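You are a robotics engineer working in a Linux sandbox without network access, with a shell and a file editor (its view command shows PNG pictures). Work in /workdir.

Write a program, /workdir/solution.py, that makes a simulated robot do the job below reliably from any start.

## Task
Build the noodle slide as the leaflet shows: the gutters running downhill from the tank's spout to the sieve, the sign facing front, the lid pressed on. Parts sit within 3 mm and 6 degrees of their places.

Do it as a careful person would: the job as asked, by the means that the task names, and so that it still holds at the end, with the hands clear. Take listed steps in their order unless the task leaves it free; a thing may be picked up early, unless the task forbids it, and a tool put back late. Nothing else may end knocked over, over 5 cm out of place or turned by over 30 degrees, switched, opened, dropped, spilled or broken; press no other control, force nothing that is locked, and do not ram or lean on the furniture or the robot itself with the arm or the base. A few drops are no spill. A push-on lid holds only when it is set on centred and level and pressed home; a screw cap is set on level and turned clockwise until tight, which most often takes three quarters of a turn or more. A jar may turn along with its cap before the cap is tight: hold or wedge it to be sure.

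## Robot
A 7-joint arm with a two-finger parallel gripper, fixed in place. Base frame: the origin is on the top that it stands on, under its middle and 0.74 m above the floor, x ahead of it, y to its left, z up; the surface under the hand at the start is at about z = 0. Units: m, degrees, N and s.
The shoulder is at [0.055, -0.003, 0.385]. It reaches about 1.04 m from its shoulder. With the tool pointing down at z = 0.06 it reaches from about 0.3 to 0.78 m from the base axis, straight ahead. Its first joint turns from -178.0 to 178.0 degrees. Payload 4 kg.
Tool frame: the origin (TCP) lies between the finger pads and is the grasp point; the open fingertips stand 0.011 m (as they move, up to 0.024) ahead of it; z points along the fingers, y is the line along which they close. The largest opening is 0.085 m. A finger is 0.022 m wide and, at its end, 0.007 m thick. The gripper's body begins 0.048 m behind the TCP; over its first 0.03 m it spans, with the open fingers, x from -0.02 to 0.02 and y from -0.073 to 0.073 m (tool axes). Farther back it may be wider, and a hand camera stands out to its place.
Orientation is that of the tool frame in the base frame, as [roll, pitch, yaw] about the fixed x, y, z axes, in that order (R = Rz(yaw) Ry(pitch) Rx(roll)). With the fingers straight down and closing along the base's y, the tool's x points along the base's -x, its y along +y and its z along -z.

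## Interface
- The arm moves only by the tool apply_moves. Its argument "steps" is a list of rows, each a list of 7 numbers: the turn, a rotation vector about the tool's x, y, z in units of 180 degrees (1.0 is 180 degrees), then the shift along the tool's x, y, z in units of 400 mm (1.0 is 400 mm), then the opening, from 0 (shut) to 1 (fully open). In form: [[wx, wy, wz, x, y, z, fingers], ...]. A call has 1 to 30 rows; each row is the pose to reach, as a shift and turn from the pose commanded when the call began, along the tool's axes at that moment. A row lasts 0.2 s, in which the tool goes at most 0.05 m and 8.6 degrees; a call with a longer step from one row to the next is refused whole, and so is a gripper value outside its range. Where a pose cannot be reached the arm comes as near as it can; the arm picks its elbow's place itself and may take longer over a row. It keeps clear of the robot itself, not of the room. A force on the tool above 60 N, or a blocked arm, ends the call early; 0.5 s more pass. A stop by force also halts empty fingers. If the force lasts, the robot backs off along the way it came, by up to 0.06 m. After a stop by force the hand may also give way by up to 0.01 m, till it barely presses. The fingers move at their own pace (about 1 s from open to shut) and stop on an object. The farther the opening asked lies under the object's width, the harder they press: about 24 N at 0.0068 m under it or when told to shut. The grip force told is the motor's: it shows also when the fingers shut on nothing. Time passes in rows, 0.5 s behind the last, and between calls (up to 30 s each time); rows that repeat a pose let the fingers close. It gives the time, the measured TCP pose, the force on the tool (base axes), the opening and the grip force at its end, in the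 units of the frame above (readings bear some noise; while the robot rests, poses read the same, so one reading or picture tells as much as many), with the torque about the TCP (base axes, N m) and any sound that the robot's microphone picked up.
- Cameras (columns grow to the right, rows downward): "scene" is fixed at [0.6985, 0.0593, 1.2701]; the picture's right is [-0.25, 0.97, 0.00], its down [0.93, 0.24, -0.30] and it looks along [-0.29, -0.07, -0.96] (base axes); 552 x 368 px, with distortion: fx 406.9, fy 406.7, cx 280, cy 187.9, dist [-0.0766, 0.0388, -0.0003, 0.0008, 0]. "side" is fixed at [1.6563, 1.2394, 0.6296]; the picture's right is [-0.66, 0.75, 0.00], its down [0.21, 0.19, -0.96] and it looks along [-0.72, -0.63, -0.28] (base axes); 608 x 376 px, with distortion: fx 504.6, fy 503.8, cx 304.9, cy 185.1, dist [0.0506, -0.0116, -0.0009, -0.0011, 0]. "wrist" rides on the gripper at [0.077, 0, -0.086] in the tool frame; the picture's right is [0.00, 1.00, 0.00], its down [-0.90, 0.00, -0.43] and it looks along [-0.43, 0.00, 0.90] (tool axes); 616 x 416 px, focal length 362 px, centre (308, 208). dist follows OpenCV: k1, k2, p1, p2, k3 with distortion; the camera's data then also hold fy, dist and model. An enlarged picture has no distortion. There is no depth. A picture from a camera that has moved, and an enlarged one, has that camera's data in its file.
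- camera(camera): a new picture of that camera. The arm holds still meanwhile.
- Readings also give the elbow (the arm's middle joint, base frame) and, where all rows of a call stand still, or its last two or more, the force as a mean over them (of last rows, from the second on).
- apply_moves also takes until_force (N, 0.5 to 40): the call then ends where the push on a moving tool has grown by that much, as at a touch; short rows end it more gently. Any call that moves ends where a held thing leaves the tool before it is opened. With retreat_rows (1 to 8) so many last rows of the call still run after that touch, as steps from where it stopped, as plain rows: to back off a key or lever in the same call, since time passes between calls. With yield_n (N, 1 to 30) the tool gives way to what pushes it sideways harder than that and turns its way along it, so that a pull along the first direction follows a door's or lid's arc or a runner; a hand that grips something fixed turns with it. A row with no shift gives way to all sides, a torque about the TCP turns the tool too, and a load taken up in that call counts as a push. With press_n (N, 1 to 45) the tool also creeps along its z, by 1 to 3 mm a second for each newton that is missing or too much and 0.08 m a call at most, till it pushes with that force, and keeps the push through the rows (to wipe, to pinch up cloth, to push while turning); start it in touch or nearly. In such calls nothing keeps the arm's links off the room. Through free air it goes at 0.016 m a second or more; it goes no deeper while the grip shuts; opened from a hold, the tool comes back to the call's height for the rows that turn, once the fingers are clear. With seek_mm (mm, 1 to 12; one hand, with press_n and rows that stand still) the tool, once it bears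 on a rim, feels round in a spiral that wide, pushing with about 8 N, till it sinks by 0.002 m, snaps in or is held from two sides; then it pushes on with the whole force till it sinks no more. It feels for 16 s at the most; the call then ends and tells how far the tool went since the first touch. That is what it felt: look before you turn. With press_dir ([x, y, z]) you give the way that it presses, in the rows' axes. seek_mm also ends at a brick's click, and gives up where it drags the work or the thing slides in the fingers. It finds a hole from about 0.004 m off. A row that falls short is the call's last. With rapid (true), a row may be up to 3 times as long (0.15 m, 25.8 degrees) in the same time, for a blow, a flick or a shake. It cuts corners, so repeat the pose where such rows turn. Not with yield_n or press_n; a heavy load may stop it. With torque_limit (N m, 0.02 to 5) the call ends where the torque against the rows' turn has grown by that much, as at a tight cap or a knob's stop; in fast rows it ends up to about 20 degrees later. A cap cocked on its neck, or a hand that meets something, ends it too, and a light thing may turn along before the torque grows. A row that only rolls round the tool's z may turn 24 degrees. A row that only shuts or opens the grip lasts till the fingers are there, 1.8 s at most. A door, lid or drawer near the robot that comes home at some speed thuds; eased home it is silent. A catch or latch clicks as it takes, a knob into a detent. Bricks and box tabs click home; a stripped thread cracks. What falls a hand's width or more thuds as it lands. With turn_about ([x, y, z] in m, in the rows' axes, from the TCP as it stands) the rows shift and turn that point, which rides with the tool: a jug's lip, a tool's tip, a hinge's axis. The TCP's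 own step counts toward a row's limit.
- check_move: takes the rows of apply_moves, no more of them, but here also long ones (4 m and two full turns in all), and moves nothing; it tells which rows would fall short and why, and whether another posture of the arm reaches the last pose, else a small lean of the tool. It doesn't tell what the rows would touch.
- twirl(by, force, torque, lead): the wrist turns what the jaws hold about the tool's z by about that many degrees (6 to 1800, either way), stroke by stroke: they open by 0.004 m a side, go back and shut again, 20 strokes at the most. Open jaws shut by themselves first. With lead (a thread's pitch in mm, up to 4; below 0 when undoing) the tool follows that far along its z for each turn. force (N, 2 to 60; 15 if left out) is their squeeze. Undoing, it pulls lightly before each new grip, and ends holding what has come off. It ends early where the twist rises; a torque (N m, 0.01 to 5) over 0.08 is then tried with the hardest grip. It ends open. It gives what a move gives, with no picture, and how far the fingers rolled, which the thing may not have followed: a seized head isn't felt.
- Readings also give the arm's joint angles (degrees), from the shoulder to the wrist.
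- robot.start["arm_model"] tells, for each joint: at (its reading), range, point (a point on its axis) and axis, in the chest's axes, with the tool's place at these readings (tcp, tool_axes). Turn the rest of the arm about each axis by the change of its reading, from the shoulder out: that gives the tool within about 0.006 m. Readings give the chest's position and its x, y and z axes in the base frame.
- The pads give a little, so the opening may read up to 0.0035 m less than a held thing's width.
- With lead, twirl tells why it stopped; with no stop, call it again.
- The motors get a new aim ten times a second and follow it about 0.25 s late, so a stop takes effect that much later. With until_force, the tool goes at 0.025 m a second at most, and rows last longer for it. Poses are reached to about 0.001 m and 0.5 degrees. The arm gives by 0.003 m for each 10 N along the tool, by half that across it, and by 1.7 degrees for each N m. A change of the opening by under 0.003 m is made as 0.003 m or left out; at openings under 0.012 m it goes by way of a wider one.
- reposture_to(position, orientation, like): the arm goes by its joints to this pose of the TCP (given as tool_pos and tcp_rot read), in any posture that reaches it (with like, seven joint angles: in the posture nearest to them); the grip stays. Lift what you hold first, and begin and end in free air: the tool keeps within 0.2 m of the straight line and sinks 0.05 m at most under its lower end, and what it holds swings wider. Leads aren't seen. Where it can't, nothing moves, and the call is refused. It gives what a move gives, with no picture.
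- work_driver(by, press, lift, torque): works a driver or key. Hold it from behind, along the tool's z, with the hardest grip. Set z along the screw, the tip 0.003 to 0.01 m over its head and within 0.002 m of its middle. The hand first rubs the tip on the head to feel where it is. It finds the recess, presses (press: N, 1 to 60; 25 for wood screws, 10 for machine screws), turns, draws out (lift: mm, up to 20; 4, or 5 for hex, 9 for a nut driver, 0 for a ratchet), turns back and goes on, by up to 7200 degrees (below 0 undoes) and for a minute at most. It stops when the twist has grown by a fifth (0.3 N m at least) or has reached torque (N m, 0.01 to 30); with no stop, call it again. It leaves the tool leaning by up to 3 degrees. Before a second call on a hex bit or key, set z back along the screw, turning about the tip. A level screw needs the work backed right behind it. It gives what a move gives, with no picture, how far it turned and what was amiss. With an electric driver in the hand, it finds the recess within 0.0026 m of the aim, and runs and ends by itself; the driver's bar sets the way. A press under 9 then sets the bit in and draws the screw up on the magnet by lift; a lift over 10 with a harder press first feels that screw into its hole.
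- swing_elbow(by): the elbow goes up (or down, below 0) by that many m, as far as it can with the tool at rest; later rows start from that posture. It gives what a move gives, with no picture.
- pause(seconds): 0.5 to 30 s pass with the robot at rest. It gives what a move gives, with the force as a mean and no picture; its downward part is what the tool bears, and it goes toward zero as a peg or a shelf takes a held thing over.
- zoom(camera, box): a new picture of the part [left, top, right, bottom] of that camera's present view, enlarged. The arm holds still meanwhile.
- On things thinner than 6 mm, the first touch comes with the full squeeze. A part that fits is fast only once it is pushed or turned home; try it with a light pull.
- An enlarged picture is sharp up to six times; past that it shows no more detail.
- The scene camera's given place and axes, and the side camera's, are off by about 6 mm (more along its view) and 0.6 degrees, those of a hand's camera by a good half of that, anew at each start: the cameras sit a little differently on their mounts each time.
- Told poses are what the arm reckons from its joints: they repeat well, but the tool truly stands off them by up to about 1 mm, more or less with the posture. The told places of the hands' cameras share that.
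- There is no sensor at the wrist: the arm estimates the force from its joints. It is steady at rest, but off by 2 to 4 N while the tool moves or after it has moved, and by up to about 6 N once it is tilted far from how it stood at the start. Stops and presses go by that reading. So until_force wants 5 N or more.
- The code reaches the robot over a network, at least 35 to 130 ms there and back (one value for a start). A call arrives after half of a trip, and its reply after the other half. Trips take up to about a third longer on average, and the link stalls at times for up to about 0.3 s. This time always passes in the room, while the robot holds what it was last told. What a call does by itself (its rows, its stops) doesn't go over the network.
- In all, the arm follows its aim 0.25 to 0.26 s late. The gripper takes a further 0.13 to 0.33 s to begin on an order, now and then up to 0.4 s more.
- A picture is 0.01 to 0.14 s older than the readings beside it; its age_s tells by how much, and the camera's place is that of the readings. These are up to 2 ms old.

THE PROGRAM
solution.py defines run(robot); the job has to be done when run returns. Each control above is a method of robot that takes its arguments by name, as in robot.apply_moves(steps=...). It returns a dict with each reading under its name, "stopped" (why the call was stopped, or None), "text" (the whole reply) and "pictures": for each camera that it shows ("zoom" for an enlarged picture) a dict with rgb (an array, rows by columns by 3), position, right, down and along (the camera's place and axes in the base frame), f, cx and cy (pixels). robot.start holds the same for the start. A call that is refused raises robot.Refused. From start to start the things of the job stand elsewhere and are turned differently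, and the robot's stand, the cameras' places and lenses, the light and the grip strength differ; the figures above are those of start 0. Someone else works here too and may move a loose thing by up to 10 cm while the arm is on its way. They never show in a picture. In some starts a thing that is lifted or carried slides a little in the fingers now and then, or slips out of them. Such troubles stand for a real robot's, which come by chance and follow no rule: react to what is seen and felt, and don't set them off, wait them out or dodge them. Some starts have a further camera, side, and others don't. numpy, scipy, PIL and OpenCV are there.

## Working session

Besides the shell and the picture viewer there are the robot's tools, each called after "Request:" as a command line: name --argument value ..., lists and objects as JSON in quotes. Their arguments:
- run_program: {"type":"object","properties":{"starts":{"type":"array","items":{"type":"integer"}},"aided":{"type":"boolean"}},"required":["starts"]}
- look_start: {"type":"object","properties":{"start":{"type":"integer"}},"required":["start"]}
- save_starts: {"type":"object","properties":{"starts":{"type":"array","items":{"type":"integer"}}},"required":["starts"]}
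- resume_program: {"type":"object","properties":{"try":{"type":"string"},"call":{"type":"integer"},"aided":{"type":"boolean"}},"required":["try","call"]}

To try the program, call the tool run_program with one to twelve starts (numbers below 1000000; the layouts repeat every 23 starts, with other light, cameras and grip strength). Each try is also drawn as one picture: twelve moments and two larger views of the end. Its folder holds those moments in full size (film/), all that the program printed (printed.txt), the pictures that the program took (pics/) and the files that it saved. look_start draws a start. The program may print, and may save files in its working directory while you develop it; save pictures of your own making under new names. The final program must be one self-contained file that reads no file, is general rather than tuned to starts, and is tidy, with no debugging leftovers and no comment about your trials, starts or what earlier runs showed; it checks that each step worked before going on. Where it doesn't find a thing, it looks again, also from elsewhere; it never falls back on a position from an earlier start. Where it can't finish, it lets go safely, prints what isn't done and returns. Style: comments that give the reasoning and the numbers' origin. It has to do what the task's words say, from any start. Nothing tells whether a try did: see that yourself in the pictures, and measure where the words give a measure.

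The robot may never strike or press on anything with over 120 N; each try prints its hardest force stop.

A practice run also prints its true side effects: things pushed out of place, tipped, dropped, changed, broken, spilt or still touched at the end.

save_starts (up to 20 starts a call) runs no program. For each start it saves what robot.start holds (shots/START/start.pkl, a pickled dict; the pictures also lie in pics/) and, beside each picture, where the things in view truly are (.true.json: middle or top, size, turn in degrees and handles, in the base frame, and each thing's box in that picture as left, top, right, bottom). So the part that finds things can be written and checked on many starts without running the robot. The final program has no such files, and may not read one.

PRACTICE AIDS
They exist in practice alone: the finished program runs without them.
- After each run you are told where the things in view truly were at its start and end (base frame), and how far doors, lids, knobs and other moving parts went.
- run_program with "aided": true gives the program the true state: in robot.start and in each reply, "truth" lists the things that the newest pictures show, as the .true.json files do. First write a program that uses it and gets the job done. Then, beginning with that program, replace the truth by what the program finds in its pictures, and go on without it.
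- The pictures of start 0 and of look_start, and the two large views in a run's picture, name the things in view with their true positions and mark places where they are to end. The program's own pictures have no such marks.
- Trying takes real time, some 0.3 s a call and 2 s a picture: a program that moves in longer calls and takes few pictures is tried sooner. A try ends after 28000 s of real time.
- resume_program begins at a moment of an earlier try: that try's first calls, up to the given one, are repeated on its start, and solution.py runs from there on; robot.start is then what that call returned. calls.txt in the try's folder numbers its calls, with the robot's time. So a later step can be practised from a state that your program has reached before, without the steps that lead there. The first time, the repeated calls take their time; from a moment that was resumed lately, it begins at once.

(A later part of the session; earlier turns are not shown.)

View /workdir/view/a.png

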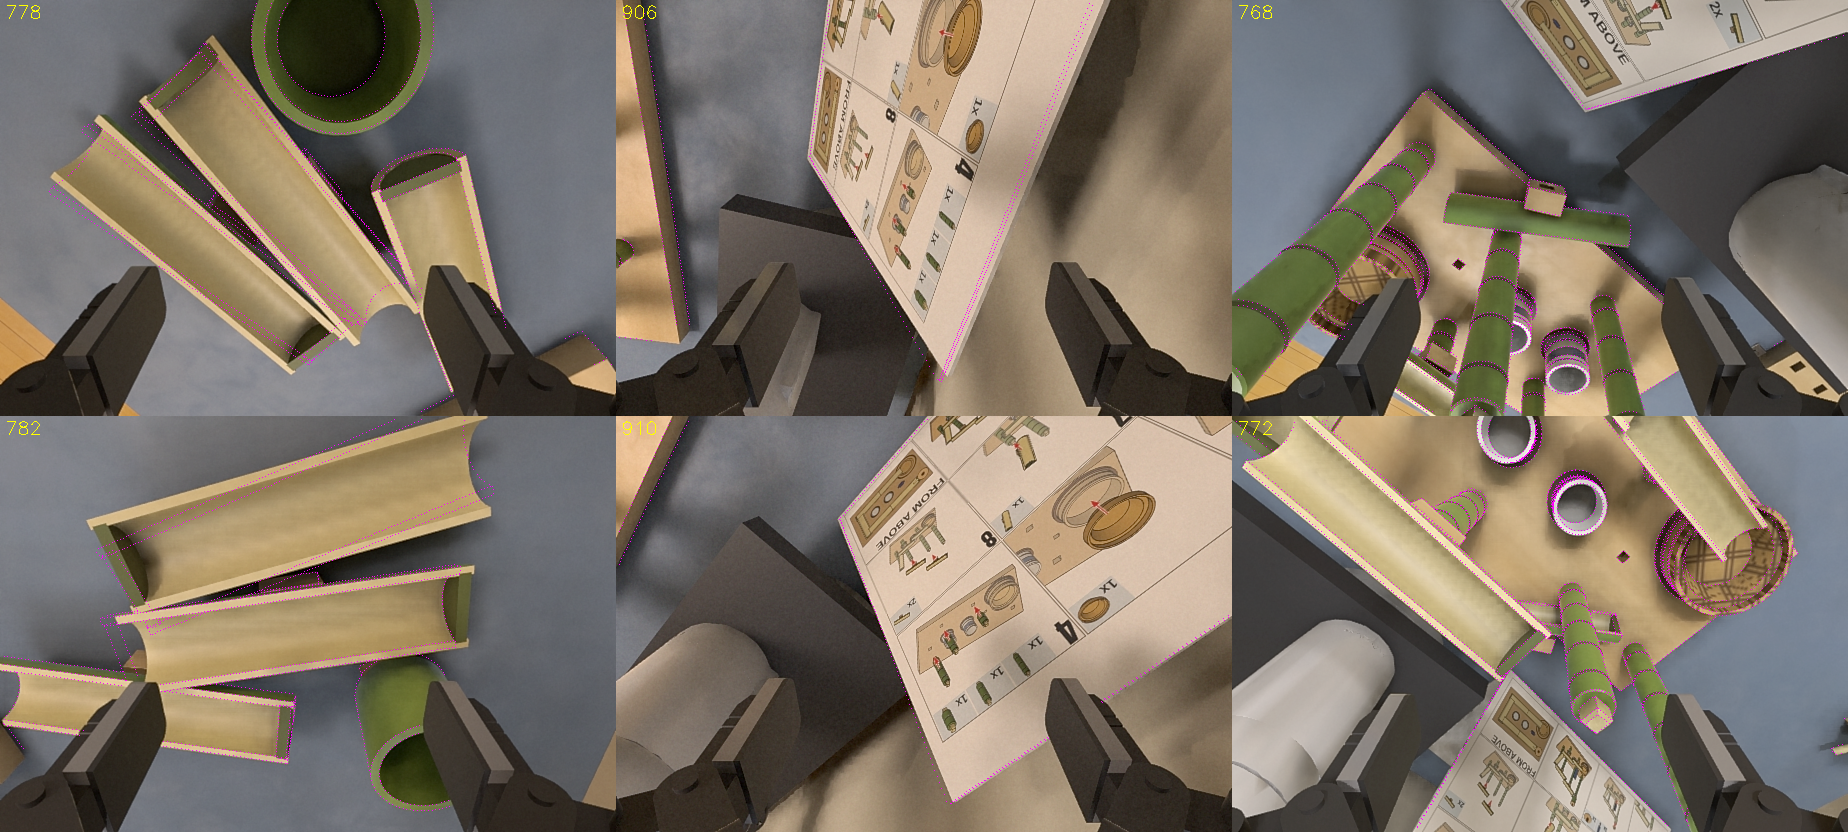

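```bash
cd /workdir && ls && wc -l src/*.py && cat build.sh && cat src/a_head.py src/b_shapes.py
```

```text
build.sh
dev
pics
runs
shots
solution.py
src
src_018
src_019
src_old
start0
view
    84 src/a_head.py
   273 src/b_shapes.py
   230 src/c_space.py
   217 src/d_grips.py
    51 src/e_colours.py
   169 src/f_sight.py
   147 src/g_search.py
   119 src/h_arm.py
   220 src/i_bench.py
   438 src/j_job.py
  1948 total
#!/bin/bash
# build.sh [final] [extra.py]
cd /workdir; cat src/*.py > solution.py
if [ "$1" != final ]; then cat dev/hook.py $1 >> solution.py; fi
python3 -c "import ast;ast.parse(open('solution.py').read())" && wc -l solution.py
"""Builds the noodle slide in the leaflet's order.

Every part has a small mesh model. The hand camera finds a part by its colours
and then fits the model's edges to the pictures: on the table, in the fingers
and in its place. A planner picks a grip that is clear of everything both where
the part is and where it goes. Lengths are in metres unless a comment says mm.
"""
import contextlib
import functools
import heapq
import itertools

import cv2
import numpy as np
from scipy.spatial.transform import Rotation

MM = 0.001
UP = np.array([0.0, 0.0, 1.0])


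# ---------------------------------------------------------------- rigid poses

def pose(point=(0, 0, 0), axes=np.eye(3)):
    result = np.eye(4)
    result[:3, :3], result[:3, 3] = axes, point
    return result


def shift(x=0.0, y=0.0, z=0.0):
    return pose((x, y, z))


def turn(axis, degrees):
    first, second = {"x": (1, 2), "y": (2, 0), "z": (0, 1)}[axis]
    result, sine = np.eye(4), np.sin(np.radians(degrees))
    result[first, first] = result[second, second] = np.cos(np.radians(degrees))
    result[second, first], result[first, second] = sine, -sine
    return result


def inverse(frame):
    return pose(-frame[:3, :3].T @ frame[:3, 3], frame[:3, :3].T)


def apply(frame, points):
    return points @ frame[:3, :3].T + frame[:3, 3]


def nudge(vector):
    """The pose of a small shift and rotation vector."""
    return pose(vector[:3], Rotation.from_rotvec(vector[3:]).as_matrix())


def twist(frame):
    return np.r_[frame[:3, 3], Rotation.from_matrix(frame[:3, :3]).as_rotvec()]


def apart(a, b):
    """Distance and angle in degrees between two poses."""
    step = twist(inverse(a) @ b)
    return np.linalg.norm(step[:3]), np.degrees(np.linalg.norm(step[3:]))


def between(a, b, share):
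    return a @ nudge(twist(inverse(a) @ b) * share)


def lean(frame):
    """The angle in degrees between a frame's z and the vertical."""
    return np.degrees(np.arccos(np.clip(frame[2, 2], -1, 1)))


def raised(frame, height):
    return shift(z=height) @ frame


def unit(vectors):
    return vectors / np.maximum(np.linalg.norm(vectors, axis=-1, keepdims=True), 1e-12)


def wrap(degrees):
    return (degrees + 180) % 360 - 180


# --------------------------------------------------------------------- shapes
# Sizes are in mm, measured by fitting these models to close-up pictures.

TABLE, WOOD, CREAM, GREEN, NODE, BROWN, WHITE, BLUE, WEAVE, HOLE, PAPER, PRINT, UNKNOWN = range(13)


class Shape:
    """A coloured mesh for the camera, and boxes and tubes for clearance checks."""

    def __init__(self, name, turns=1):
        self.name = name
        self.turns = turns  # symmetry about z: it looks the same this often in a turn (0: round)
        self.vertices, self.faces, self.colours, self.solids = [], [], [], []

    def sweep(self, rings, colours, frame=np.eye(4)):
        """Joins rings of points by four-sided faces."""
        rings = np.array(rings, float) * MM
        count, size = rings.shape[:2]
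        first = sum(map(len, self.vertices))
        ring, at = np.meshgrid(np.arange(count - 1) * size, np.arange(size), indexing="ij")
        after = (at + 1) % size
        corners = np.stack([ring + at, ring + after, ring + size + after, ring + size + at], -1)
        colours = np.array(colours)
        self.vertices.append(apply(frame, rings.reshape(-1, 3)))
        self.faces.append(first + corners.reshape(-1, 4))
        self.colours.append(np.broadcast_to(
            colours[:, None] if colours.ndim == 1 else colours, ring.shape).ravel())
        return self

    def lathe(self, profile, colours, frame=np.eye(4), sides=32):
        """A round body from (radius, height) pairs."""
        angles = np.arange(sides) * 2 * np.pi / sides
        # Corners stand out by as much as the flats fall short of the circle.
        circle = np.c_[np.cos(angles), np.sin(angles)] * 2 / (1 + np.cos(np.pi / sides))
        return self.sweep([np.c_[r * circle, np.full(sides, z)] for r, z in profile], colours, frame)

    def prism(self, profile, colours, frame=np.eye(4)):
        """A four-sided body from (half length, half width, height) triples."""
        return self.sweep([[(a, b, z), (-a, b, z), (-a, -b, z), (a, -b, z)] for a, b, z in profile],
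                          colours, frame)

    def block(self, a, b, low, high, colours, frame=np.eye(4)):
        self.prism([(0, 0, low), (a, b, low), (a, b, high), (0, 0, high)], colours, frame)
        return self.solid_box(a, b, low, high, frame)

    def patch(self, a, b, colour, frame):
        """A flat mark on a face, such as the mouth of a hole."""
        return self.prism([(a, b, 0.02), (0, 0, 0.02)], colour, frame)

    def solid_box(self, a, b, low, high, frame=np.eye(4)):
        centre = frame @ shift(z=(low + high) / 2 * MM)
        self.solids.append((centre, np.array([a, b, (high - low) / 2]) * MM, False))
        return self

    def solid_tube(self, inner, outer, low, high, frame=np.eye(4)):
        centre = frame @ shift(z=(low + high) / 2 * MM)
        middle, half = ((outer + inner) / 2, (outer - inner) / 2) if inner else (0, outer)
        self.solids.append((centre, np.array([middle, half, (high - low) / 2]) * MM, True))
        return self

    def finish(self):
        """Lists the edges with the two faces that meet in each."""
        self.vertices, self.faces, self.colours = map(
            np.concatenate, (self.vertices, self.faces, self.colours))
        quads = self.vertices[self.faces]
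        self.normals = unit(np.cross(quads[:, 2] - quads[:, 0], quads[:, 3] - quads[:, 1]))
        sides = {}
        for face, corners in enumerate(self.faces):
            for ends in zip(corners, np.roll(corners, -1)):
                sides.setdefault(tuple(sorted(ends)), []).append(face)
        edges = np.array([(*ends, faces[0], faces[-1]) for ends, faces in sides.items()])
        length = np.linalg.norm(self.vertices[edges[:, 0]] - self.vertices[edges[:, 1]], axis=1)
        self.edges = edges[length > 0.1 * MM]
        left, right = self.edges[:, 2], self.edges[:, 3]
        # An edge shows where the surface bends by over 25 degrees, changes colour or ends.
        self.marked = (((self.normals[left] * self.normals[right]).sum(1) < 0.9)
                       | (self.colours[left] != self.colours[right]) | (left == right))
        low, high = self.vertices.min(0), self.vertices.max(0)
        self.centre, self.height = (low + high) / 2, high[2]
        self.radius = np.linalg.norm(self.vertices - self.centre, axis=1).max()
        return self

    def balls(self):
        """Rows of (x, y, z, radius) that fill the solids, for checks of a moving body."""
        def spread(reach, radius):
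            return np.linspace(-reach, reach, 1 + int(np.ceil(2 * reach / max(1.3 * radius, 6 * MM))))

        result = []
        for frame, (a, b, c), round_ in self.solids:
            radius = min(b, c) if round_ else min(a, b, c, 10 * MM)
            if round_:
                ring = a + b - radius
                angles = spread(np.pi * ring, radius) / max(ring, 1e-9)
                points = [(ring * np.cos(angle), ring * np.sin(angle), z)
                          for angle in angles for z in spread(c - radius, radius / 2)]
            else:
                points = list(itertools.product(*(spread(half - radius, radius) for half in (a, b, c))))
            result.append(np.c_[apply(frame, np.array(points)), np.full(len(points), radius)])
        return np.concatenate(result)


def at_mm(x=0.0, y=0.0, z=0.0):
    return shift(x * MM, y * MM, z * MM)


# The board's x runs along it, away from the tank; its inscribed front faces -y.
BOARD_TOP = 26
POLE_HOLES = {1: (-40, -75.5), 2: (105, -75.5), 3: (165, 17.5),
              4: (70, 77.5), 5: (-75, 77.5), 6: (-187, 77.5)}
SIGN_HOLE = (-85, 7.5)
CUP_RINGS = ((-5, 2.5), (85, 2.5))
TUB_RING = (-148, -63.7)
RACK_TOP = 22
RACK_HOLES = [(x, y) for x in (-90, -30, 30) for y in (-30, 30)]
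RACK_SIGN_HOLE = (95, 30)
TENON = 15  # every peg is this long, and ends in a 3 mm taper
GUTTER_RIM = at_mm(z=40.3) @ turn("y", 5)  # the channel falls by 5 degrees towards +x


def board_shape():
    shape = Shape("board").block(220, 127.5, 0, BOARD_TOP, WOOD)
    for hole in POLE_HOLES.values():
        shape.patch(7.2, 7.2, HOLE, at_mm(*hole, BOARD_TOP))
    shape.patch(5.2, 5.2, HOLE, at_mm(*SIGN_HOLE, BOARD_TOP))
    for centre, inner, outer in [(c, 25.5, 29.9) for c in CUP_RINGS] + [(TUB_RING, 56.1, 61)]:
        frame = at_mm(*centre, BOARD_TOP)
        shape.lathe([(outer, 0), (outer, 5.5), (inner, 5.5), (inner, 0)], BROWN, frame)
        shape.solid_tube(inner, outer, 0, 6, frame)
    return shape.finish()


def rack_shape():
    shape = Shape("rack").block(115, 55, 0, RACK_TOP, WOOD)
    for hole in RACK_HOLES:
        shape.patch(7.7, 7.7, HOLE, at_mm(*hole, RACK_TOP))
    shape.patch(5.7, 5.7, HOLE, at_mm(*RACK_SIGN_HOLE, RACK_TOP))
    return shape.solid_box(137, 11, 0, 6).finish()  # with the tabs that screw it down


def pole_shape(rings):
    top = 35 + 40 * rings
    shape = Shape(f"{rings}-ring pole", turns=4)
    shape.prism([(0, 0, 0), (5.2, 5.2, 0), (7, 7, 3), (7, 7, TENON)], CREAM)
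    shape.prism([(7, 7, top - TENON), (7, 7, top - 3), (5.2, 5.2, top), (0, 0, top)], CREAM)
    profile = [(0, TENON), (13.7, TENON), (14.45, TENON + 0.8)]
    for ring in range(rings):
        profile += [(14.45, 36.2 + 40 * ring), (14.7, 37.5 + 40 * ring), (14.45, 38.8 + 40 * ring)]
    profile += [(14.45, top - TENON - 0.8), (13.7, top - TENON), (0, top - TENON)]
    shape.lathe(profile, [GREEN] * 2 + [GREEN, NODE, NODE] * rings + [GREEN] * 3, sides=24)
    return shape.solid_tube(0, 14.7, TENON, top - TENON).solid_box(7, 7, 0, top).finish()


def gutter_shape():
    angles = np.linspace(np.pi, 0, 13)
    rings = [[(x, r * np.cos(a), -r * np.sin(a)) for x, r in ((-85, 18), (85, 18), (85, 22), (-85, 22))]
             for a in angles]
    rings = [[np.mean(rings[0], 0)] * 4] + rings + [[np.mean(rings[-1], 0)] * 4]
    colours = [[CREAM] * 4] + [[CREAM, CREAM, GREEN, CREAM]] * 12 + [[CREAM] * 4]
    shape = Shape("gutter").sweep(rings, colours, GUTTER_RIM)
    # The high end is closed by a dark green wall.
    wall = [[(x, r * np.cos(a), 0.05 - r * np.sin(a) - (0 if r else 8)) for a in angles]
            for x, r in ((-84, 0), (-84, 19), (-78, 19), (-78, 0))]
    shape.sweep(wall, GREEN, GUTTER_RIM).block(17, 17, 0, 20, WOOD)
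    for half_width, depth in ((22, 7), (19.5, 14), (13, 22)):
        shape.solid_box(85, half_width, -depth, 0, GUTTER_RIM)
    return shape.finish()


def tank_shape():
    spout = at_mm(29, 0, 31.5) @ turn("y", 101.5)
    shape = Shape("tank").block(17, 17, 0, 20, WOOD)
    shape.lathe([(0, 20), (28, 20), (28, 80), (23.9, 80), (23.9, 25), (0, 25)], GREEN)
    shape.lathe([(0, -4), (5, -4), (5, 27.7), (0, 27.7)], CREAM, spout, sides=16)
    return shape.solid_tube(0, 28, 20, 80).solid_tube(0, 5, 0, 28, spout).finish()


def lid_shape():
    profile = [(0, 0), (21.2, 0), (24, 4), (24, 7), (28.9, 7), (28.9, 12), (8.9, 12),
               (8.9, 26.6), (7.4, 28.1), (0, 28.1)]
    shape = Shape("lid", turns=0).lathe(profile, [WOOD] * 6 + [BROWN] * 3)
    return shape.solid_tube(0, 24, 0, 7).solid_tube(0, 29, 7, 12).solid_tube(0, 9, 12, 28).finish()


def sign_shape():
    """Its two faces are lettered alike and look along y, as the board's front does."""
    shape = Shape("sign", turns=2).prism([(0, 0, 0), (3.2, 3.2, 0), (5, 5, 3), (5, 5, TENON)], BROWN)
    shape.block(11.8, 11.6, TENON, 22.8, BROWN).block(5.7, 5.5, 22.8, 65.3, BROWN)
    shape.prism([(0, 0, 65.3), (19.9, 5.85, 65.3), (19.9, 5.85, 173.8), (19.9, 5.2, 174.8), (0, 0, 174.8)], BLUE)
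    shape.solid_box(19.9, 5.85, 65.3, 174.8)
    for side in (0, 180):
        face = turn("z", side) @ at_mm(y=-5.85) @ turn("x", 90)
        shape.patch(19.8, 3, WHITE, face @ at_mm(y=68.4)).patch(9, 42, PRINT, face @ at_mm(y=127))
    return shape.solid_box(5, 5, 0, TENON).finish()


def cup_shape():
    wall = [(24.45, z) for z in (0, 12.1, 13.8, 24, 35.9, 40, 41.7, 48)]
    profile = [(0, 0), *wall, (20.85, 48), (20.85, 5.2), (0, 5.2)]
    shape = Shape("cup", turns=0).lathe(profile, [WHITE] + [WHITE, BLUE] * 3 + [WHITE] * 4)
    return shape.solid_tube(20.8, 24.5, 0, 48).solid_tube(0, 24, 0, 5).finish()


def tub_shape():
    profile = [(0, 0), (55, 0), (55, 10.6), (55, 13.2), (55, 26.6), (55, 29.2), (55, 36), (49.8, 36),
               (49.8, 5), (0, 5)]
    shape = Shape("tub", turns=0).lathe(profile, [WOOD, WOOD, BROWN, WOOD, BROWN] + [WOOD] * 4)
    return shape.solid_tube(49.8, 55, 0, 36).solid_tube(0, 55, 0, 5).finish()


def sieve_shape():
    profile = [(0, 0), (36.2, 0), (46, 22), (55.8, 22), (55.8, 36), (51.7, 36), (51.7, 26), (43.8, 26),
               (33.9, 4), (0, 4)]
    shape = Shape("sieve", turns=0).lathe(profile, WEAVE)
    shape.solid_tube(51.7, 55.8, 22, 36).solid_tube(43, 55, 22, 26)
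    return shape.solid_tube(34, 44, 4, 22).solid_tube(0, 37, 0, 4).finish()


def leaflet_shape():
    """A sheet that leans back on a strut, with its foot along y."""
    sheet = at_mm(z=4) @ turn("y", -28)
    shape = Shape("leaflet").block(1, 209, 0, 305, PAPER, sheet)
    return shape.solid_box(60, 209, 0, 100, at_mm(x=-120)).finish()


def stand_shape():
    """The plate, pedestal, first link and post of the robot's own stand."""
    shape = Shape("stand").block(103, 173, 75, 101, UNKNOWN, at_mm(22.5, 42.5))
    for x, y, radius, high in ((60, 0, 80, 75), (60, 0, 50, 440), (-44, 169, 28, 1000)):
        shape.lathe([(radius, 0), (radius, high), (0, high)], UNKNOWN, at_mm(x, y), sides=16)
        shape.solid_tube(0, radius, 0, high, at_mm(x, y))
    return shape.finish()


def finger_swing(gap):
    """The angle from the tool's z (radians) of the 57 mm links on which the fingers swing."""
    return np.arcsin((gap / 2 - 5.3) / 57.15)


def fingertip(gap):
    """How far the tips stand ahead of the TCP."""
    return 24.3 - 57.15 * (1 - np.cos(finger_swing(gap)))


@functools.cache
def hand_shape(gap, shut):
    """The hand in the tool frame; its pads reach as far as they will when shut to `shut`."""
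    shape, tip, half = Shape("hand"), fingertip(gap), gap / 2
    # The outer links fold like elbows, so the hand stays over 120 mm wide when it is shut.
    crank = 0.58 - finger_swing(gap)
    joints = np.array([(30.6, -83.5), (30.6 + 32 * np.cos(crank), -83.5 + 32 * np.sin(crank)),
                       (half + 25, tip - 51)])
    for side in (np.eye(4), turn("z", 180)):
        shape.block(11, 3.75, tip - 37, fingertip(shut), UNKNOWN, side @ at_mm(y=half + 3.75))
        shape.block(8, 3, tip - 37, tip - 6, UNKNOWN, side @ at_mm(y=half + 8))
        shape.block(14, 9, tip - 54, tip - 34, UNKNOWN, side @ at_mm(y=half + 9))
        shape.block(20, 9, -60, tip - 48, UNKNOWN, side @ at_mm(y=half + 20))
        for start, along in zip(joints, np.diff(joints, axis=0)):
            frame = side @ at_mm(0, *start) @ turn("x", -np.degrees(np.arctan2(*along)))
            shape.block(14, 7, -7, np.hypot(*along) + 7, UNKNOWN, frame)
    shape.block(20, max(half + 20, 38), -90, min(tip - 52, -48), UNKNOWN)
    shape.solid_tube(0, 41, -190, -70).solid_tube(0, 48, -330, -130)  # the wrist
    shape.solid_box(25, 23, -125, -77, at_mm(x=78))  # the camera
    shape.solid_box(48, 49, -166, -124, at_mm(x=48)).solid_box(12, 21, -123, -79, at_mm(x=-47))
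    return shape.finish()


LEAFLET, STAND = leaflet_shape(), stand_shape()
BOARD, RACK, GUTTER, TANK, LID = board_shape(), rack_shape(), gutter_shape(), tank_shape(), lid_shape()
SIGN, CUP, TUB, SIEVE = sign_shape(), cup_shape(), tub_shape(), sieve_shape()
POLES = {rings: pole_shape(rings) for rings in range(1, 7)}
```

```bash
cd /workdir && cat src/c_space.py src/d_grips.py
```

```text
# ---------------------------------------------------------- reach and clearance

SHOULDER = np.array([0.06, 0.0, 0.385])  # this and the links' lengths are from arm_model
UPPER_ARM, FOREARM, WRIST_TO_TCP = 0.4208, 0.3143, 0.3095
# Shoulder to wrist: the elbow's limits allow 0.243 to 0.735.
SHORTEST, LONGEST = 0.25, 0.724
MOST_BEND, MOST_ROLL = 114, 168  # the wrist's last two joints stop at 117 and 175 degrees
# From the wrist on; at the elbow this includes how far it may stand beside its usual place.
ARM_RADII = np.interp(range(13), (0, 6, 12), (0.055, 0.085, 0.06))
FAR = 0.03  # gaps wider than this are all equally good
STRIDE = np.array([2.5, 0.02, 0.02, 4, 4, 8])  # in each of polar's numbers, some 20 mm of movement


class Thing:
    """A shape with a pose. A part that is built in has a carrier, and moves with that."""

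    def __init__(self, shape, frame=np.eye(4)):
        self.shape, self.frame, self.carrier = shape, frame, None
        self.fallen = False  # if so, it may lean on something
        self.close_up = False  # whether close pictures from two sides have shown it here

    @property
    def pose(self):
        return self.carrier.pose @ self.frame if self.carrier else self.frame

    @pose.setter
    def pose(self, frame):
        self.frame = inverse(self.carrier.pose) @ frame if self.carrier else frame

    @property
    def middle(self):
        return apply(self.pose, self.shape.centre)

    def moves_with(self, other):
        return self is other or bool(self.carrier) and self.carrier.moves_with(other)


class Obstacles:
    """The solids of some things, ready for many distance checks."""

    def __init__(self, things):
        solids = [(thing.pose @ frame, half, round_, owner) for owner, thing in enumerate(things)
                  for frame, half, round_ in thing.shape.solids]
        frames, self.halves, self.round, self.owners = map(np.array, zip(*solids))
        self.axes, self.centres = frames[:, :3, :3], frames[:, :3, 3]
        self.own_stand = np.array([thing.shape is STAND for thing in things])
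        bounds = self.halves.copy()
        bounds[self.round, :2] = bounds[self.round, :2].sum(1, keepdims=True)
        self.bounds = np.einsum("sij,sj->si", np.abs(self.axes), bounds)

    def distances(self, centres, margin):
        """From each solid within `margin` of the points to each point, and whose those solids are."""
        low, high = centres.min(0) - margin, centres.max(0) + margin
        near = ((self.centres + self.bounds > low) & (self.centres - self.bounds < high)).all(1)
        local = (centres - self.centres[near, None]) @ self.axes[near]
        halves, round_ = self.halves[near, None], self.round[near]
        beyond = np.abs(local) - halves
        off_wall = np.hypot(local[round_, :, 0], local[round_, :, 1]) - halves[round_, :, 0]
        beyond[round_, :, 0] = -1
        beyond[round_, :, 1] = np.abs(off_wall) - halves[round_, :, 1]
        return np.linalg.norm(np.maximum(beyond, 0), axis=2) + np.minimum(beyond.max(2), 0), self.owners[near]

    def ball_gaps(self, centres, radii):
        """For each thing, its least distance to any of the balls, up to FAR."""
        distances, owners = self.distances(centres, radii.max() + FAR)
        result = np.full(len(self.own_stand), FAR)
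        np.minimum.at(result, owners, (distances - radii).min(1, initial=FAR))
        return result

    def overlap(self, thing):
        """The share of a thing that lies inside these."""
        return (self.distances(apply(thing.pose, thing.shape.balls[:, :3]), 0)[0] < 0).any(0).mean()

    def part_gaps(self, shape, frame):
        return self.ball_gaps(apply(frame, shape.balls[:, :3]), shape.balls[:, 3])

    def gaps(self, tool, hand, load=None):
        """The same for the hand, the arm and `load`, a thing posed in the tool frame."""
        elbow, wrist = elbow_and_wrist(tool)
        links = np.r_[np.linspace(wrist, elbow, 7), np.linspace(elbow, SHOULDER, 9)[1:-2]]
        # The robot swings its elbow clear of its own stand by itself.
        result = np.where(self.own_stand, FAR, self.ball_gaps(links, ARM_RADII))
        result = np.minimum(result, self.part_gaps(hand, tool))
        return np.minimum(result, self.part_gaps(load.shape, tool @ load.pose)) if load else result


def elbow_and_wrist(tools):
    """Where these joints are with the elbow straight up, the arm's usual posture."""
    wrist = tools[..., :3, 3] - WRIST_TO_TCP * tools[..., :3, 2]
    span = np.linalg.norm(wrist - SHOULDER, axis=-1, keepdims=True)
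    along = (wrist - SHOULDER) / span
    foot = (UPPER_ARM ** 2 - FOREARM ** 2 + span ** 2) / (2 * span)
    upward = unit(UP - along * along[..., 2:])
    return SHOULDER + foot * along + np.sqrt(np.maximum(UPPER_ARM ** 2 - foot ** 2, 0)) * upward, wrist


def polar(tools):
    """Tool poses as the arm sees them: the wrist's bearing and distance, the TCP's height,
    then the tool's tilt (two numbers) and spin relative to the plane of the arm."""
    wrist = tools[..., :3, 3] - WRIST_TO_TCP * tools[..., :3, 2] - SHOULDER
    bearing = np.arctan2(wrist[..., 1], wrist[..., 0])
    axes = Rotation.from_rotvec(-bearing[..., None] * UP).as_matrix() @ tools[..., :3, :3]
    hinge = np.cross(-UP, axes[..., 2])
    tilt = unit(hinge) * np.arccos(np.clip(-axes[..., 2, 2:], -1, 1))
    upright = Rotation.from_rotvec(-tilt).as_matrix() @ axes
    spin = np.degrees(np.arctan2(upright[..., 1, 0], upright[..., 0, 0]))
    return np.stack([np.degrees(bearing), np.hypot(wrist[..., 0], wrist[..., 1]), tools[..., 2, 3],
                     np.degrees(tilt[..., 0]), np.degrees(tilt[..., 1]), spin], -1)


def unpolar(bearing, distance, height, tilt_x, tilt_y, spin):
    """The inverse of polar; the wrist is moved in or out as far as the arm's reach demands."""
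    tool = (turn("z", bearing) @ nudge(np.radians([0, 0, 0, tilt_x, tilt_y, 0]))
            @ turn("z", spin) @ turn("x", 180))
    rise = height - WRIST_TO_TCP * tool[2, 2] - SHOULDER[2]
    distance = np.clip(distance, *np.sqrt(np.maximum(np.square([SHORTEST, LONGEST]) - rise ** 2, 0.01)))
    wrist = SHOULDER + apply(turn("z", bearing), np.array([distance, 0, rise]))
    return pose(wrist + WRIST_TO_TCP * tool[:3, 2], tool[:3, :3])


def wrist_angles(tools):
    """The wrist's bend, the part of it that is towards the base, and the last joint's roll."""
    elbow, wrist = elbow_and_wrist(tools)
    forearm, (x, y, z) = unit(wrist - elbow), np.moveaxis(tools[..., :3, :3], -1, 0)
    hinge, ahead = np.cross(forearm, z), (forearm * z).sum(-1)
    return np.degrees([np.arctan2(np.linalg.norm(hinge, axis=-1), ahead),
                       np.arctan2((hinge * unit(np.cross(UP, wrist - SHOULDER))).sum(-1), ahead),
                       np.arctan2((hinge * x).sum(-1), -(hinge * y).sum(-1))])


def leeways(tools):
    """How far the arm is from its limits: in its stretch (mm), the wrist's two stops and its roll.

    One of those stops is the straight wrist: passing it, the wrist may flip over.
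    """
    span = np.linalg.norm(elbow_and_wrist(tools)[1] - SHOULDER, axis=-1)
    (bend, inward, roll), spin = wrist_angles(tools), polar(tools)[..., 5]
    roll = np.maximum(np.abs(spin), np.abs(spin + wrap(roll - spin)))
    return np.array([np.minimum(span - SHORTEST, LONGEST - span) / MM, MOST_BEND - bend, inward,
                     MOST_ROLL - roll])


def strain(tools):
    """A cost for awkward tool poses, infinite for those out of reach."""
    stretch, _, inward, roll = spare = leeways(tools)
    bearing, _, _, tilt_x, tilt_y, spin = np.moveaxis(np.abs(polar(tools)), -1, 0)
    # Some 45 degrees before the roll's end, the arm starts to swing its elbow sideways.
    cost = (np.hypot(tilt_x, tilt_y) / 40 + tilt_x / 80 + spin / 300 + np.maximum(48 - roll, 0) / 12
            + np.maximum(20 - inward, 0) / 20 + np.maximum(30 - stretch, 0) / 30)
    # Right at a limit, a pose may turn out to be beyond it once the part's true seat in the hand is known.
    cost = cost + 8 * np.clip(1 - spare.min(0) / 8, 0, 1)
    return np.where((spare.min(0) > 0) & (bearing < 135), cost, np.inf)


def line(start, end, step=0.01):
    """Poses from `start` to `end`, about `step` or 2 degrees apart, without the first."""
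    distance, angle = apart(start, end)
    count = 1 + int(max(distance / step, angle / 2))
    return [between(start, end, share) for share in np.linspace(0, 1, count + 1)[1:]]


def stations(first, last, stride=STRIDE / 2):
    return np.linspace(first, last, 2 + int(np.abs((last - first) / stride).max()))


def wander(first, last, passable):
    """The corners of a way between two polar poses: trees of random moves grow from both till they meet."""
    def clear(point):
        return passable(unpolar(*point)[None])

    def grow(tree, target):
        way = tree[np.linalg.norm(([way[-1] for way in tree] - target) / STRIDE, axis=1).argmin()]
        ways = [way + [point] for point in itertools.takewhile(clear, stations(way[-1], target)[1:])]
        tree += ways
        return ways[-1] if ways else way

    low, high = np.minimum(first, last) - 6 * STRIDE, np.maximum(first, last) + 6 * STRIDE
    high[2], trees, random = 0.6, ([[first]], [[last]]), np.random.default_rng(0)
    for order in (1, -1) * 300:
        ours, theirs = trees[::order]
        way = grow(ours, random.uniform(low, high))
        rest = grow(theirs, way[-1])
        if np.allclose(way[-1], rest[-1]):
            corners = (way + rest[-2::-1])[::order]
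            for at in range(len(corners) - 2, 0, -1):
                if all(map(clear, stations(corners[at - 1], corners[at + 1]))):
                    del corners[at]
            return corners
    return None


def route(start, end, hand, load, obstacles, area, lowest):
    """Legs of a way between two poses: up, round the base and down again.

    Takes the lowest such way that keeps 25 mm clear, or else 12 mm; failing that, any way round.
    A load is kept away from the table's open edges, over which it could fall.
    """
    def passable(tools, margin=0.015, slope=0.03):
        # Close to either end, the way needn't be roomier than that end is.
        return (leeways(tools).T > least_leeways).all() and all(
            (obstacles.gaps(tool, hand, load) >= np.minimum(margin, np.minimum(
                *(gaps + slope * apart(tool, at)[0] for at, gaps in ends)))).all() for tool in tools)

    def arc(level, bulge):
        numbers = stations(first, last, STRIDE)
        numbers[:, 1] += bulge * np.sin(np.linspace(0, np.pi, len(numbers)))
        numbers[:, 2] = np.linspace(max(level, first[2]), max(level, last[2]), len(numbers))
        return np.array([unpolar(*row) for row in numbers])

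    def risk(bulge):
        x, y, _ = (arc(0, bulge) @ load.pose)[:, :3, 3].T
        to_edge = np.min([area[1, 0] - x, y - area[0, 1], area[1, 1] - y], 0)
        return 2.5 * np.maximum(0.18 - to_edge, 0).mean()

    first, last = polar(start), polar(end)
    ends = [(tool, obstacles.gaps(tool, hand, load) - MM) for tool in (start, end)]
    least_leeways = np.minimum(leeways(np.array([start, end])).min(1), 0) - 1
    bulges = {bulge: 0.5 * abs(bulge) + (risk(bulge) if load else 0)
              for bulge in (0, 0.04, -0.04, 0.08, -0.08, -0.13, 0.16)}
    levels = np.arange(max(min(first[2], last[2]), lowest), 0.64, 0.03)
    ways = sorted(itertools.product(levels, bulges), key=lambda way: way[0] + bulges[way[1]])
    for margin, way in itertools.product((0.025, 0.012), ways):
        tools = arc(*way)
        passed = [*tools[1:-1], *line(start, tools[0], 0.02), *line(end, tools[-1], 0.02)]
        if passable(np.array(passed), margin, 4 * margin):
            return [line(start, tools[0]), list(tools[1:]), line(tools[-1], end)]
    corners = wander(first, last, passable)
    return corners and [[unpolar(*row) for row in stations(a, b)] for a, b in zip(corners, corners[1:])]


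# ---------------------------------------------------------------------- grips

HOVER = 0.075  # backed off this far, the hand has its grasp point mid-picture
# The corners of the camera, the wrist and the fingertips: one of them is first to meet the table.
HAND_CORNERS = np.array([[103, 0, -77], [-59, 0, -79], [10, 0, 20], [-10, 0, 20]]) * MM
LENS = np.array([77, 0, -86]) * MM  # along x, it sees from 4 degrees to -55 degrees off the tool's z


class Grip:
    """The tool's pose in a part's frame, with the part's width and the opening to come in with (mm)."""

    def __init__(self, frame, width, opening, cost=0.0):
        self.pose, self.width, self.opening, self.cost = frame, width, opening, cost

    @property
    def hand(self):
        return hand_shape(self.opening, round(self.width))


def pinches(point, width, depth, headings, pitches, rolls=(0,), margins=(9, 4), cost=0.0):
    """Grips from above at `point`, which lies `depth` behind the fingertips.

    The heading is the camera's side; the pitch turns the hand about its closing line.
    """
    result = []
    for heading, pitch, roll, margin in itertools.product(headings, pitches, rolls, margins):
        frame = (at_mm(*point) @ turn("z", heading) @ turn("x", 180 + roll) @ turn("y", pitch)
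                 @ at_mm(z=depth - fingertip(width)))
        extra = abs(roll) / 15 + (margins[0] - margin) / 6
        result.append(Grip(frame, width, round(min(width + 2 * margin, 85)), cost + extra))
    return result


def top_grips(shape):
    """Grips for a part that stands upright, without those that its symmetry gives."""
    slight = (0, -8, 8, -16, 16, -24, 24, -32, 32)
    steep = slight + (-45, 45, -60, 60, -75, 75, -90, 90)
    if shape is CUP:
        return pinches((0, 0, 33), 49, 15, [0], steep)
    if shape is TANK:
        # With the spout on the camera's side, the tank's turn can be seen in the hand.
        return [grip for heading in range(-180, 180, 15) for grip in pinches(
            (0, 0, 62), 56, 16, [heading], steep, cost=max(abs(heading) - 40, 0) / 40)]
    if shape is LID:
        return [grip for depth in (5, 3) for grip in pinches(
            (0, 0, 20), 17.8, depth, [0], slight, cost=(5 - depth) / 4)]
    if shape in (TUB, SIEVE):
        # Both are wider than the hand opens, so it pinches the wall; the sieve's is 10 mm deep.
        radius, width, height, depths = (52.4, 5.2, 26, [10]) if shape is TUB else (53.7, 4.1, 32, [4, 2])
        return [grip for depth in depths for grip in pinches(
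            (radius, 0, height), width, depth, (90, -90), slight, margins=(7, 4), cost=(depths[0] - depth) / 4)]
    if shape is GUTTER:
        # Taken a little towards the camera's end, that end stays in the picture.
        return [grip for side in (1, -1) for grip in pinches(
            apply(GUTTER_RIM, np.array([side * 12 * MM, 0, 0])) / MM, 44, 15, [90 - side * 90], slight,
            rolls=(0, -8, 8, -16, 16, -24, 24), margins=(7, 3))]
    if shape is SIGN:
        # It stands close beside the highest gutter; held by its very top, the hand stays above that.
        tops = [grip for depth in (11, 7, 3) for grip in pinches(
            (0, 0, 165), 39.8, depth, [90], range(-24, 25, 4), cost=(11 - depth) / 10)]
        sites = itertools.product(((152, 0), (120, 0.3), (90, 0.6)), (14, 6, 3), ((39.8, 90), (11.7, 0)))
        return tops + [grip for (height, cost), depth, (width, heading) in sites for grip in pinches(
            (0, 0, height), width, depth, [heading], range(-105, 106, 15), cost=cost + (14 - depth) / 20)]
    return [grip for depth in (16, 9) for grip in pinches(
        (0, 0, shape.height / MM - TENON - 17), 29, depth, range(0, 90, 15), steep, cost=(16 - depth) / 10)]


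def side_grips(shape):
    """Grips from all sides, for a part that has fallen over."""
    if shape is GUTTER:  # across the channel, or by the foot
        sites = [((x, 0, 37 - x / 11), 44, [8], (0, 180), 0) for x in (-12, 12)]
        sites += [((0, y, z), 34, (8, 2), (90, 270), 0.3) for y in (-10, 0, 10) for z in (3, 6)]
        sites += [((0, 0, 8), 34, [6], (0, 180), 0.3)]
    elif shape is LID:  # by the knob, or across the disc
        sites = [((0, 0, 20), 17.8, [4], [0], 0)] + [((0, 0, z), 57.8, (8, 4), [0], 1) for z in (9.5, 14)]
    elif shape is SIEVE:  # across its bottom
        sites = [((0, 0, 5), 77, (8, 4), [0], 1)]
    elif shape is CUP:
        sites = [((0, 0, height), 49, (12, 6), [0], 0) for height in (14, 24, 34)]
    elif shape is TANK:
        sites = [((0, 0, height), 56, (12, 6), range(0, 360, 15), 0) for height in (48, 62)]
    elif shape.turns == 4:  # held far from its middle, a lying pole may swing in the fingers
        middle = shape.height / MM / 2
        sites = [((0, 0, middle + lever), 29, (10, 5), range(0, 90, 15), lever / 60)
                 for lever in np.arange(0, middle - 22, 30)]
    else:
        sites = []
    return [grip for point, width, depths, headings, cost in sites for depth in depths for grip in pinches(
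        point, width, depth, headings, range(-180, 180, 15), cost=0.3 + cost + (depths[0] - depth) / 10)]


@functools.cache
def grips(shape, upright):
    """The grips for which the open hand can slide over the part without touching it."""
    part = Obstacles([Thing(shape)])
    return [grip for grip in top_grips(shape) + ([] if upright else side_grips(shape))
            if all(part.part_gaps(grip.hand, grip.pose @ shift(z=-back))[0] > 0.5 * MM
                   for back in (0, 0.02, 0.045, HOVER))]


def either_end_up(shape, frame):
    """A pole's two ends are alike, so it has two poses where any other part has one."""
    return [frame, frame @ shift(z=shape.height) @ turn("x", 180)] if shape.turns == 4 else [frame]


@functools.cache
def symmetries(shape):
    """The turns that bring a part onto itself; for a round part, one every 15 degrees."""
    count = shape.turns or 24
    return np.array([end @ turn("z", 360 * step / count)
                     for end in either_end_up(shape, np.eye(4)) for step in range(count)])


def nearest_alike(shape, frame, reference):
    """Of the poses that look like `frame`, the one turned most like `reference`."""
    frame = max(either_end_up(shape, frame), key=lambda end: end[:3, 2] @ reference[:3, 2])
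    step = inverse(frame) @ reference
    angle = np.degrees(np.arctan2(step[1, 0] - step[0, 1], step[0, 0] + step[1, 1]))
    return frame @ turn("z", round(angle * shape.turns / 360) * 360 / shape.turns if shape.turns else angle)


def reach(tools, seat):
    """The strain at these grasp poses and on the way in; infinite where the hand is in the table."""
    tilts = np.degrees(np.arccos(np.clip(-tools[..., 2, 2], -1, 1)))
    above = (tools[..., 2, :3] @ HAND_CORNERS.T).min(-1) + tools[..., 2, 3] > 0
    above &= tilts < seat.most_tilt
    costs = np.full(above.shape, np.inf)
    if above.any():
        costs[above] = np.maximum(strain(tools[above]), strain(tools[above] @ shift(z=-HOVER)))
    return costs + seat.tilt_cost * np.maximum(tilts - 20, 0)


def crowding(tool, grip, obstacles):
    """A cost for how close the hand comes to things on its way in to `tool`, and up from there."""
    gaps, back = 0.02, tool @ shift(z=-HOVER)
    for frame in (tool, tool @ shift(z=-0.02), tool @ shift(z=-0.045), back, raised(tool, 0.03),
                  raised(tool, 0.08), raised(back, 0.08)):
        gaps = np.minimum(gaps, obstacles.gaps(frame, grip.hand))
        if gaps.min() < 0.5 * MM:
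            return np.inf
    return (3 * (1 - gaps / 0.02) ** 3).sum()


def hidden(point, tool, obstacles):
    """1 if the point is outside the hand camera's picture, 0.4 if it is behind something, else 0."""
    x, _, z = apply(inverse(tool), point) - LENS
    if not -52 < np.degrees(np.arctan2(x, z)) < 1:
        return 1.0
    sight = np.linspace(apply(tool, LENS), point, 25)[:-2]
    return 0.4 * (obstacles.distances(sight, 0.01)[0].min(initial=1) < 3 * MM)


class Seat:
    """A place for a part: what carries it, where in that thing's frame, and how deep it goes in (mm).

    A part that is let go leaning comes to rest in another seat, `rest`.
    """

    def __init__(self, carrier, frame, depth=0, cost=0.0, rest=None):
        self.carrier, self.frame, self.depth, self.cost = carrier, frame, depth, cost
        self.rest = rest or self
        self.most_tilt = 38 if carrier.shape is TANK and depth else 107  # the lid is pressed from above
        # Over the board, a tilted hand brings the arm down among the poles.
        self.tilt_cost = 0.1 if carrier.shape is BOARD else 0.0

    @property
    def pose(self):
        return self.carrier.pose @ self.frame


def plan(shape, choices, start, goals, stops, obstacles, shunned):
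    """The cheapest way to bring a part from `start` (None: it is held) to one of the goals.

    It may be put down at up to two of the stops for a new grip. Returns the cost, the first grip, the
    first seat and the part's turn in that seat; or None. Reach is cheap to judge and clearance is
    not, so clearance is worked out only along the way that is best on what is known so far.
    """
    seats = [Seat(Thing(shape), np.eye(4) if start is None else start, cost=np.inf), *goals, *stops]
    arrived = [seat in goals for seat in seats]
    rests = [seats.index(seat if seat in goals else seat.rest) for seat in seats]
    seat_costs, grip_costs = (np.array([each.cost for each in group]) for group in (seats, choices))
    holds = symmetries(shape) @ np.array([grip.pose for grip in choices])[:, None]
    costs = np.array([reach(seat.pose @ holds, seat) for seat in seats])  # by seat, grip and symmetry
    known = np.zeros(costs.shape, bool)
    if start is None:
        costs[0], known[0] = 0, True
    least = costs.min(2)
    while True:
        # Backwards from the goals: for each grip the best seat, then for each seat the best grip.
        ahead, tables = np.full(len(seats), np.inf), []
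        for _ in range(3 if stops else 1):
            putting = least + (np.where(arrived, 0, ahead) + seat_costs)[:, None]
            taking = least[rests] + grip_costs + putting.min(0)
            ahead = taking.min(1)
            tables.append((taking.argmin(1), putting.argmin(0)))
        if ahead[0] == np.inf:
            return None
        at, way = 0, []
        for best_grip, best_seat in reversed(tables):
            if not arrived[at]:
                which = best_grip[at]
                way += [(row, which, costs[row, which].argmin()) for row in (rests[at], best_seat[which])]
                at = best_seat[which]
        if all(known[entry] for entry in way):
            (_, which, first), (at, _, second) = way[:2]
            grip = Grip(holds[which, first], choices[which].width, choices[which].opening)
            return ahead[0], grip, seats[at], symmetries(shape)[second] @ inverse(symmetries(shape)[first])
        at, which, variant = entry = next(entry for entry in way if not known[entry])
        part, tool = seats[at].pose @ symmetries(shape)[variant], seats[at].pose @ holds[which, variant]
        costs[entry] += crowding(tool, choices[which], obstacles) + 1.5 * sum(
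            distance < 0.04 and angle < 25 for distance, angle in (apart(tool, other) for other in shunned))
        # The camera has to see the part and, above all, the end of it that goes into a seat.
        costs[entry] += 3 * hidden(apply(part, shape.centre), tool, obstacles)
        costs[entry] += 6 * (seats[at].depth == TENON) * hidden(apply(part, 0.03 * UP), tool, obstacles)
        known[entry], least[at, which] = True, costs[at, which].min()
```

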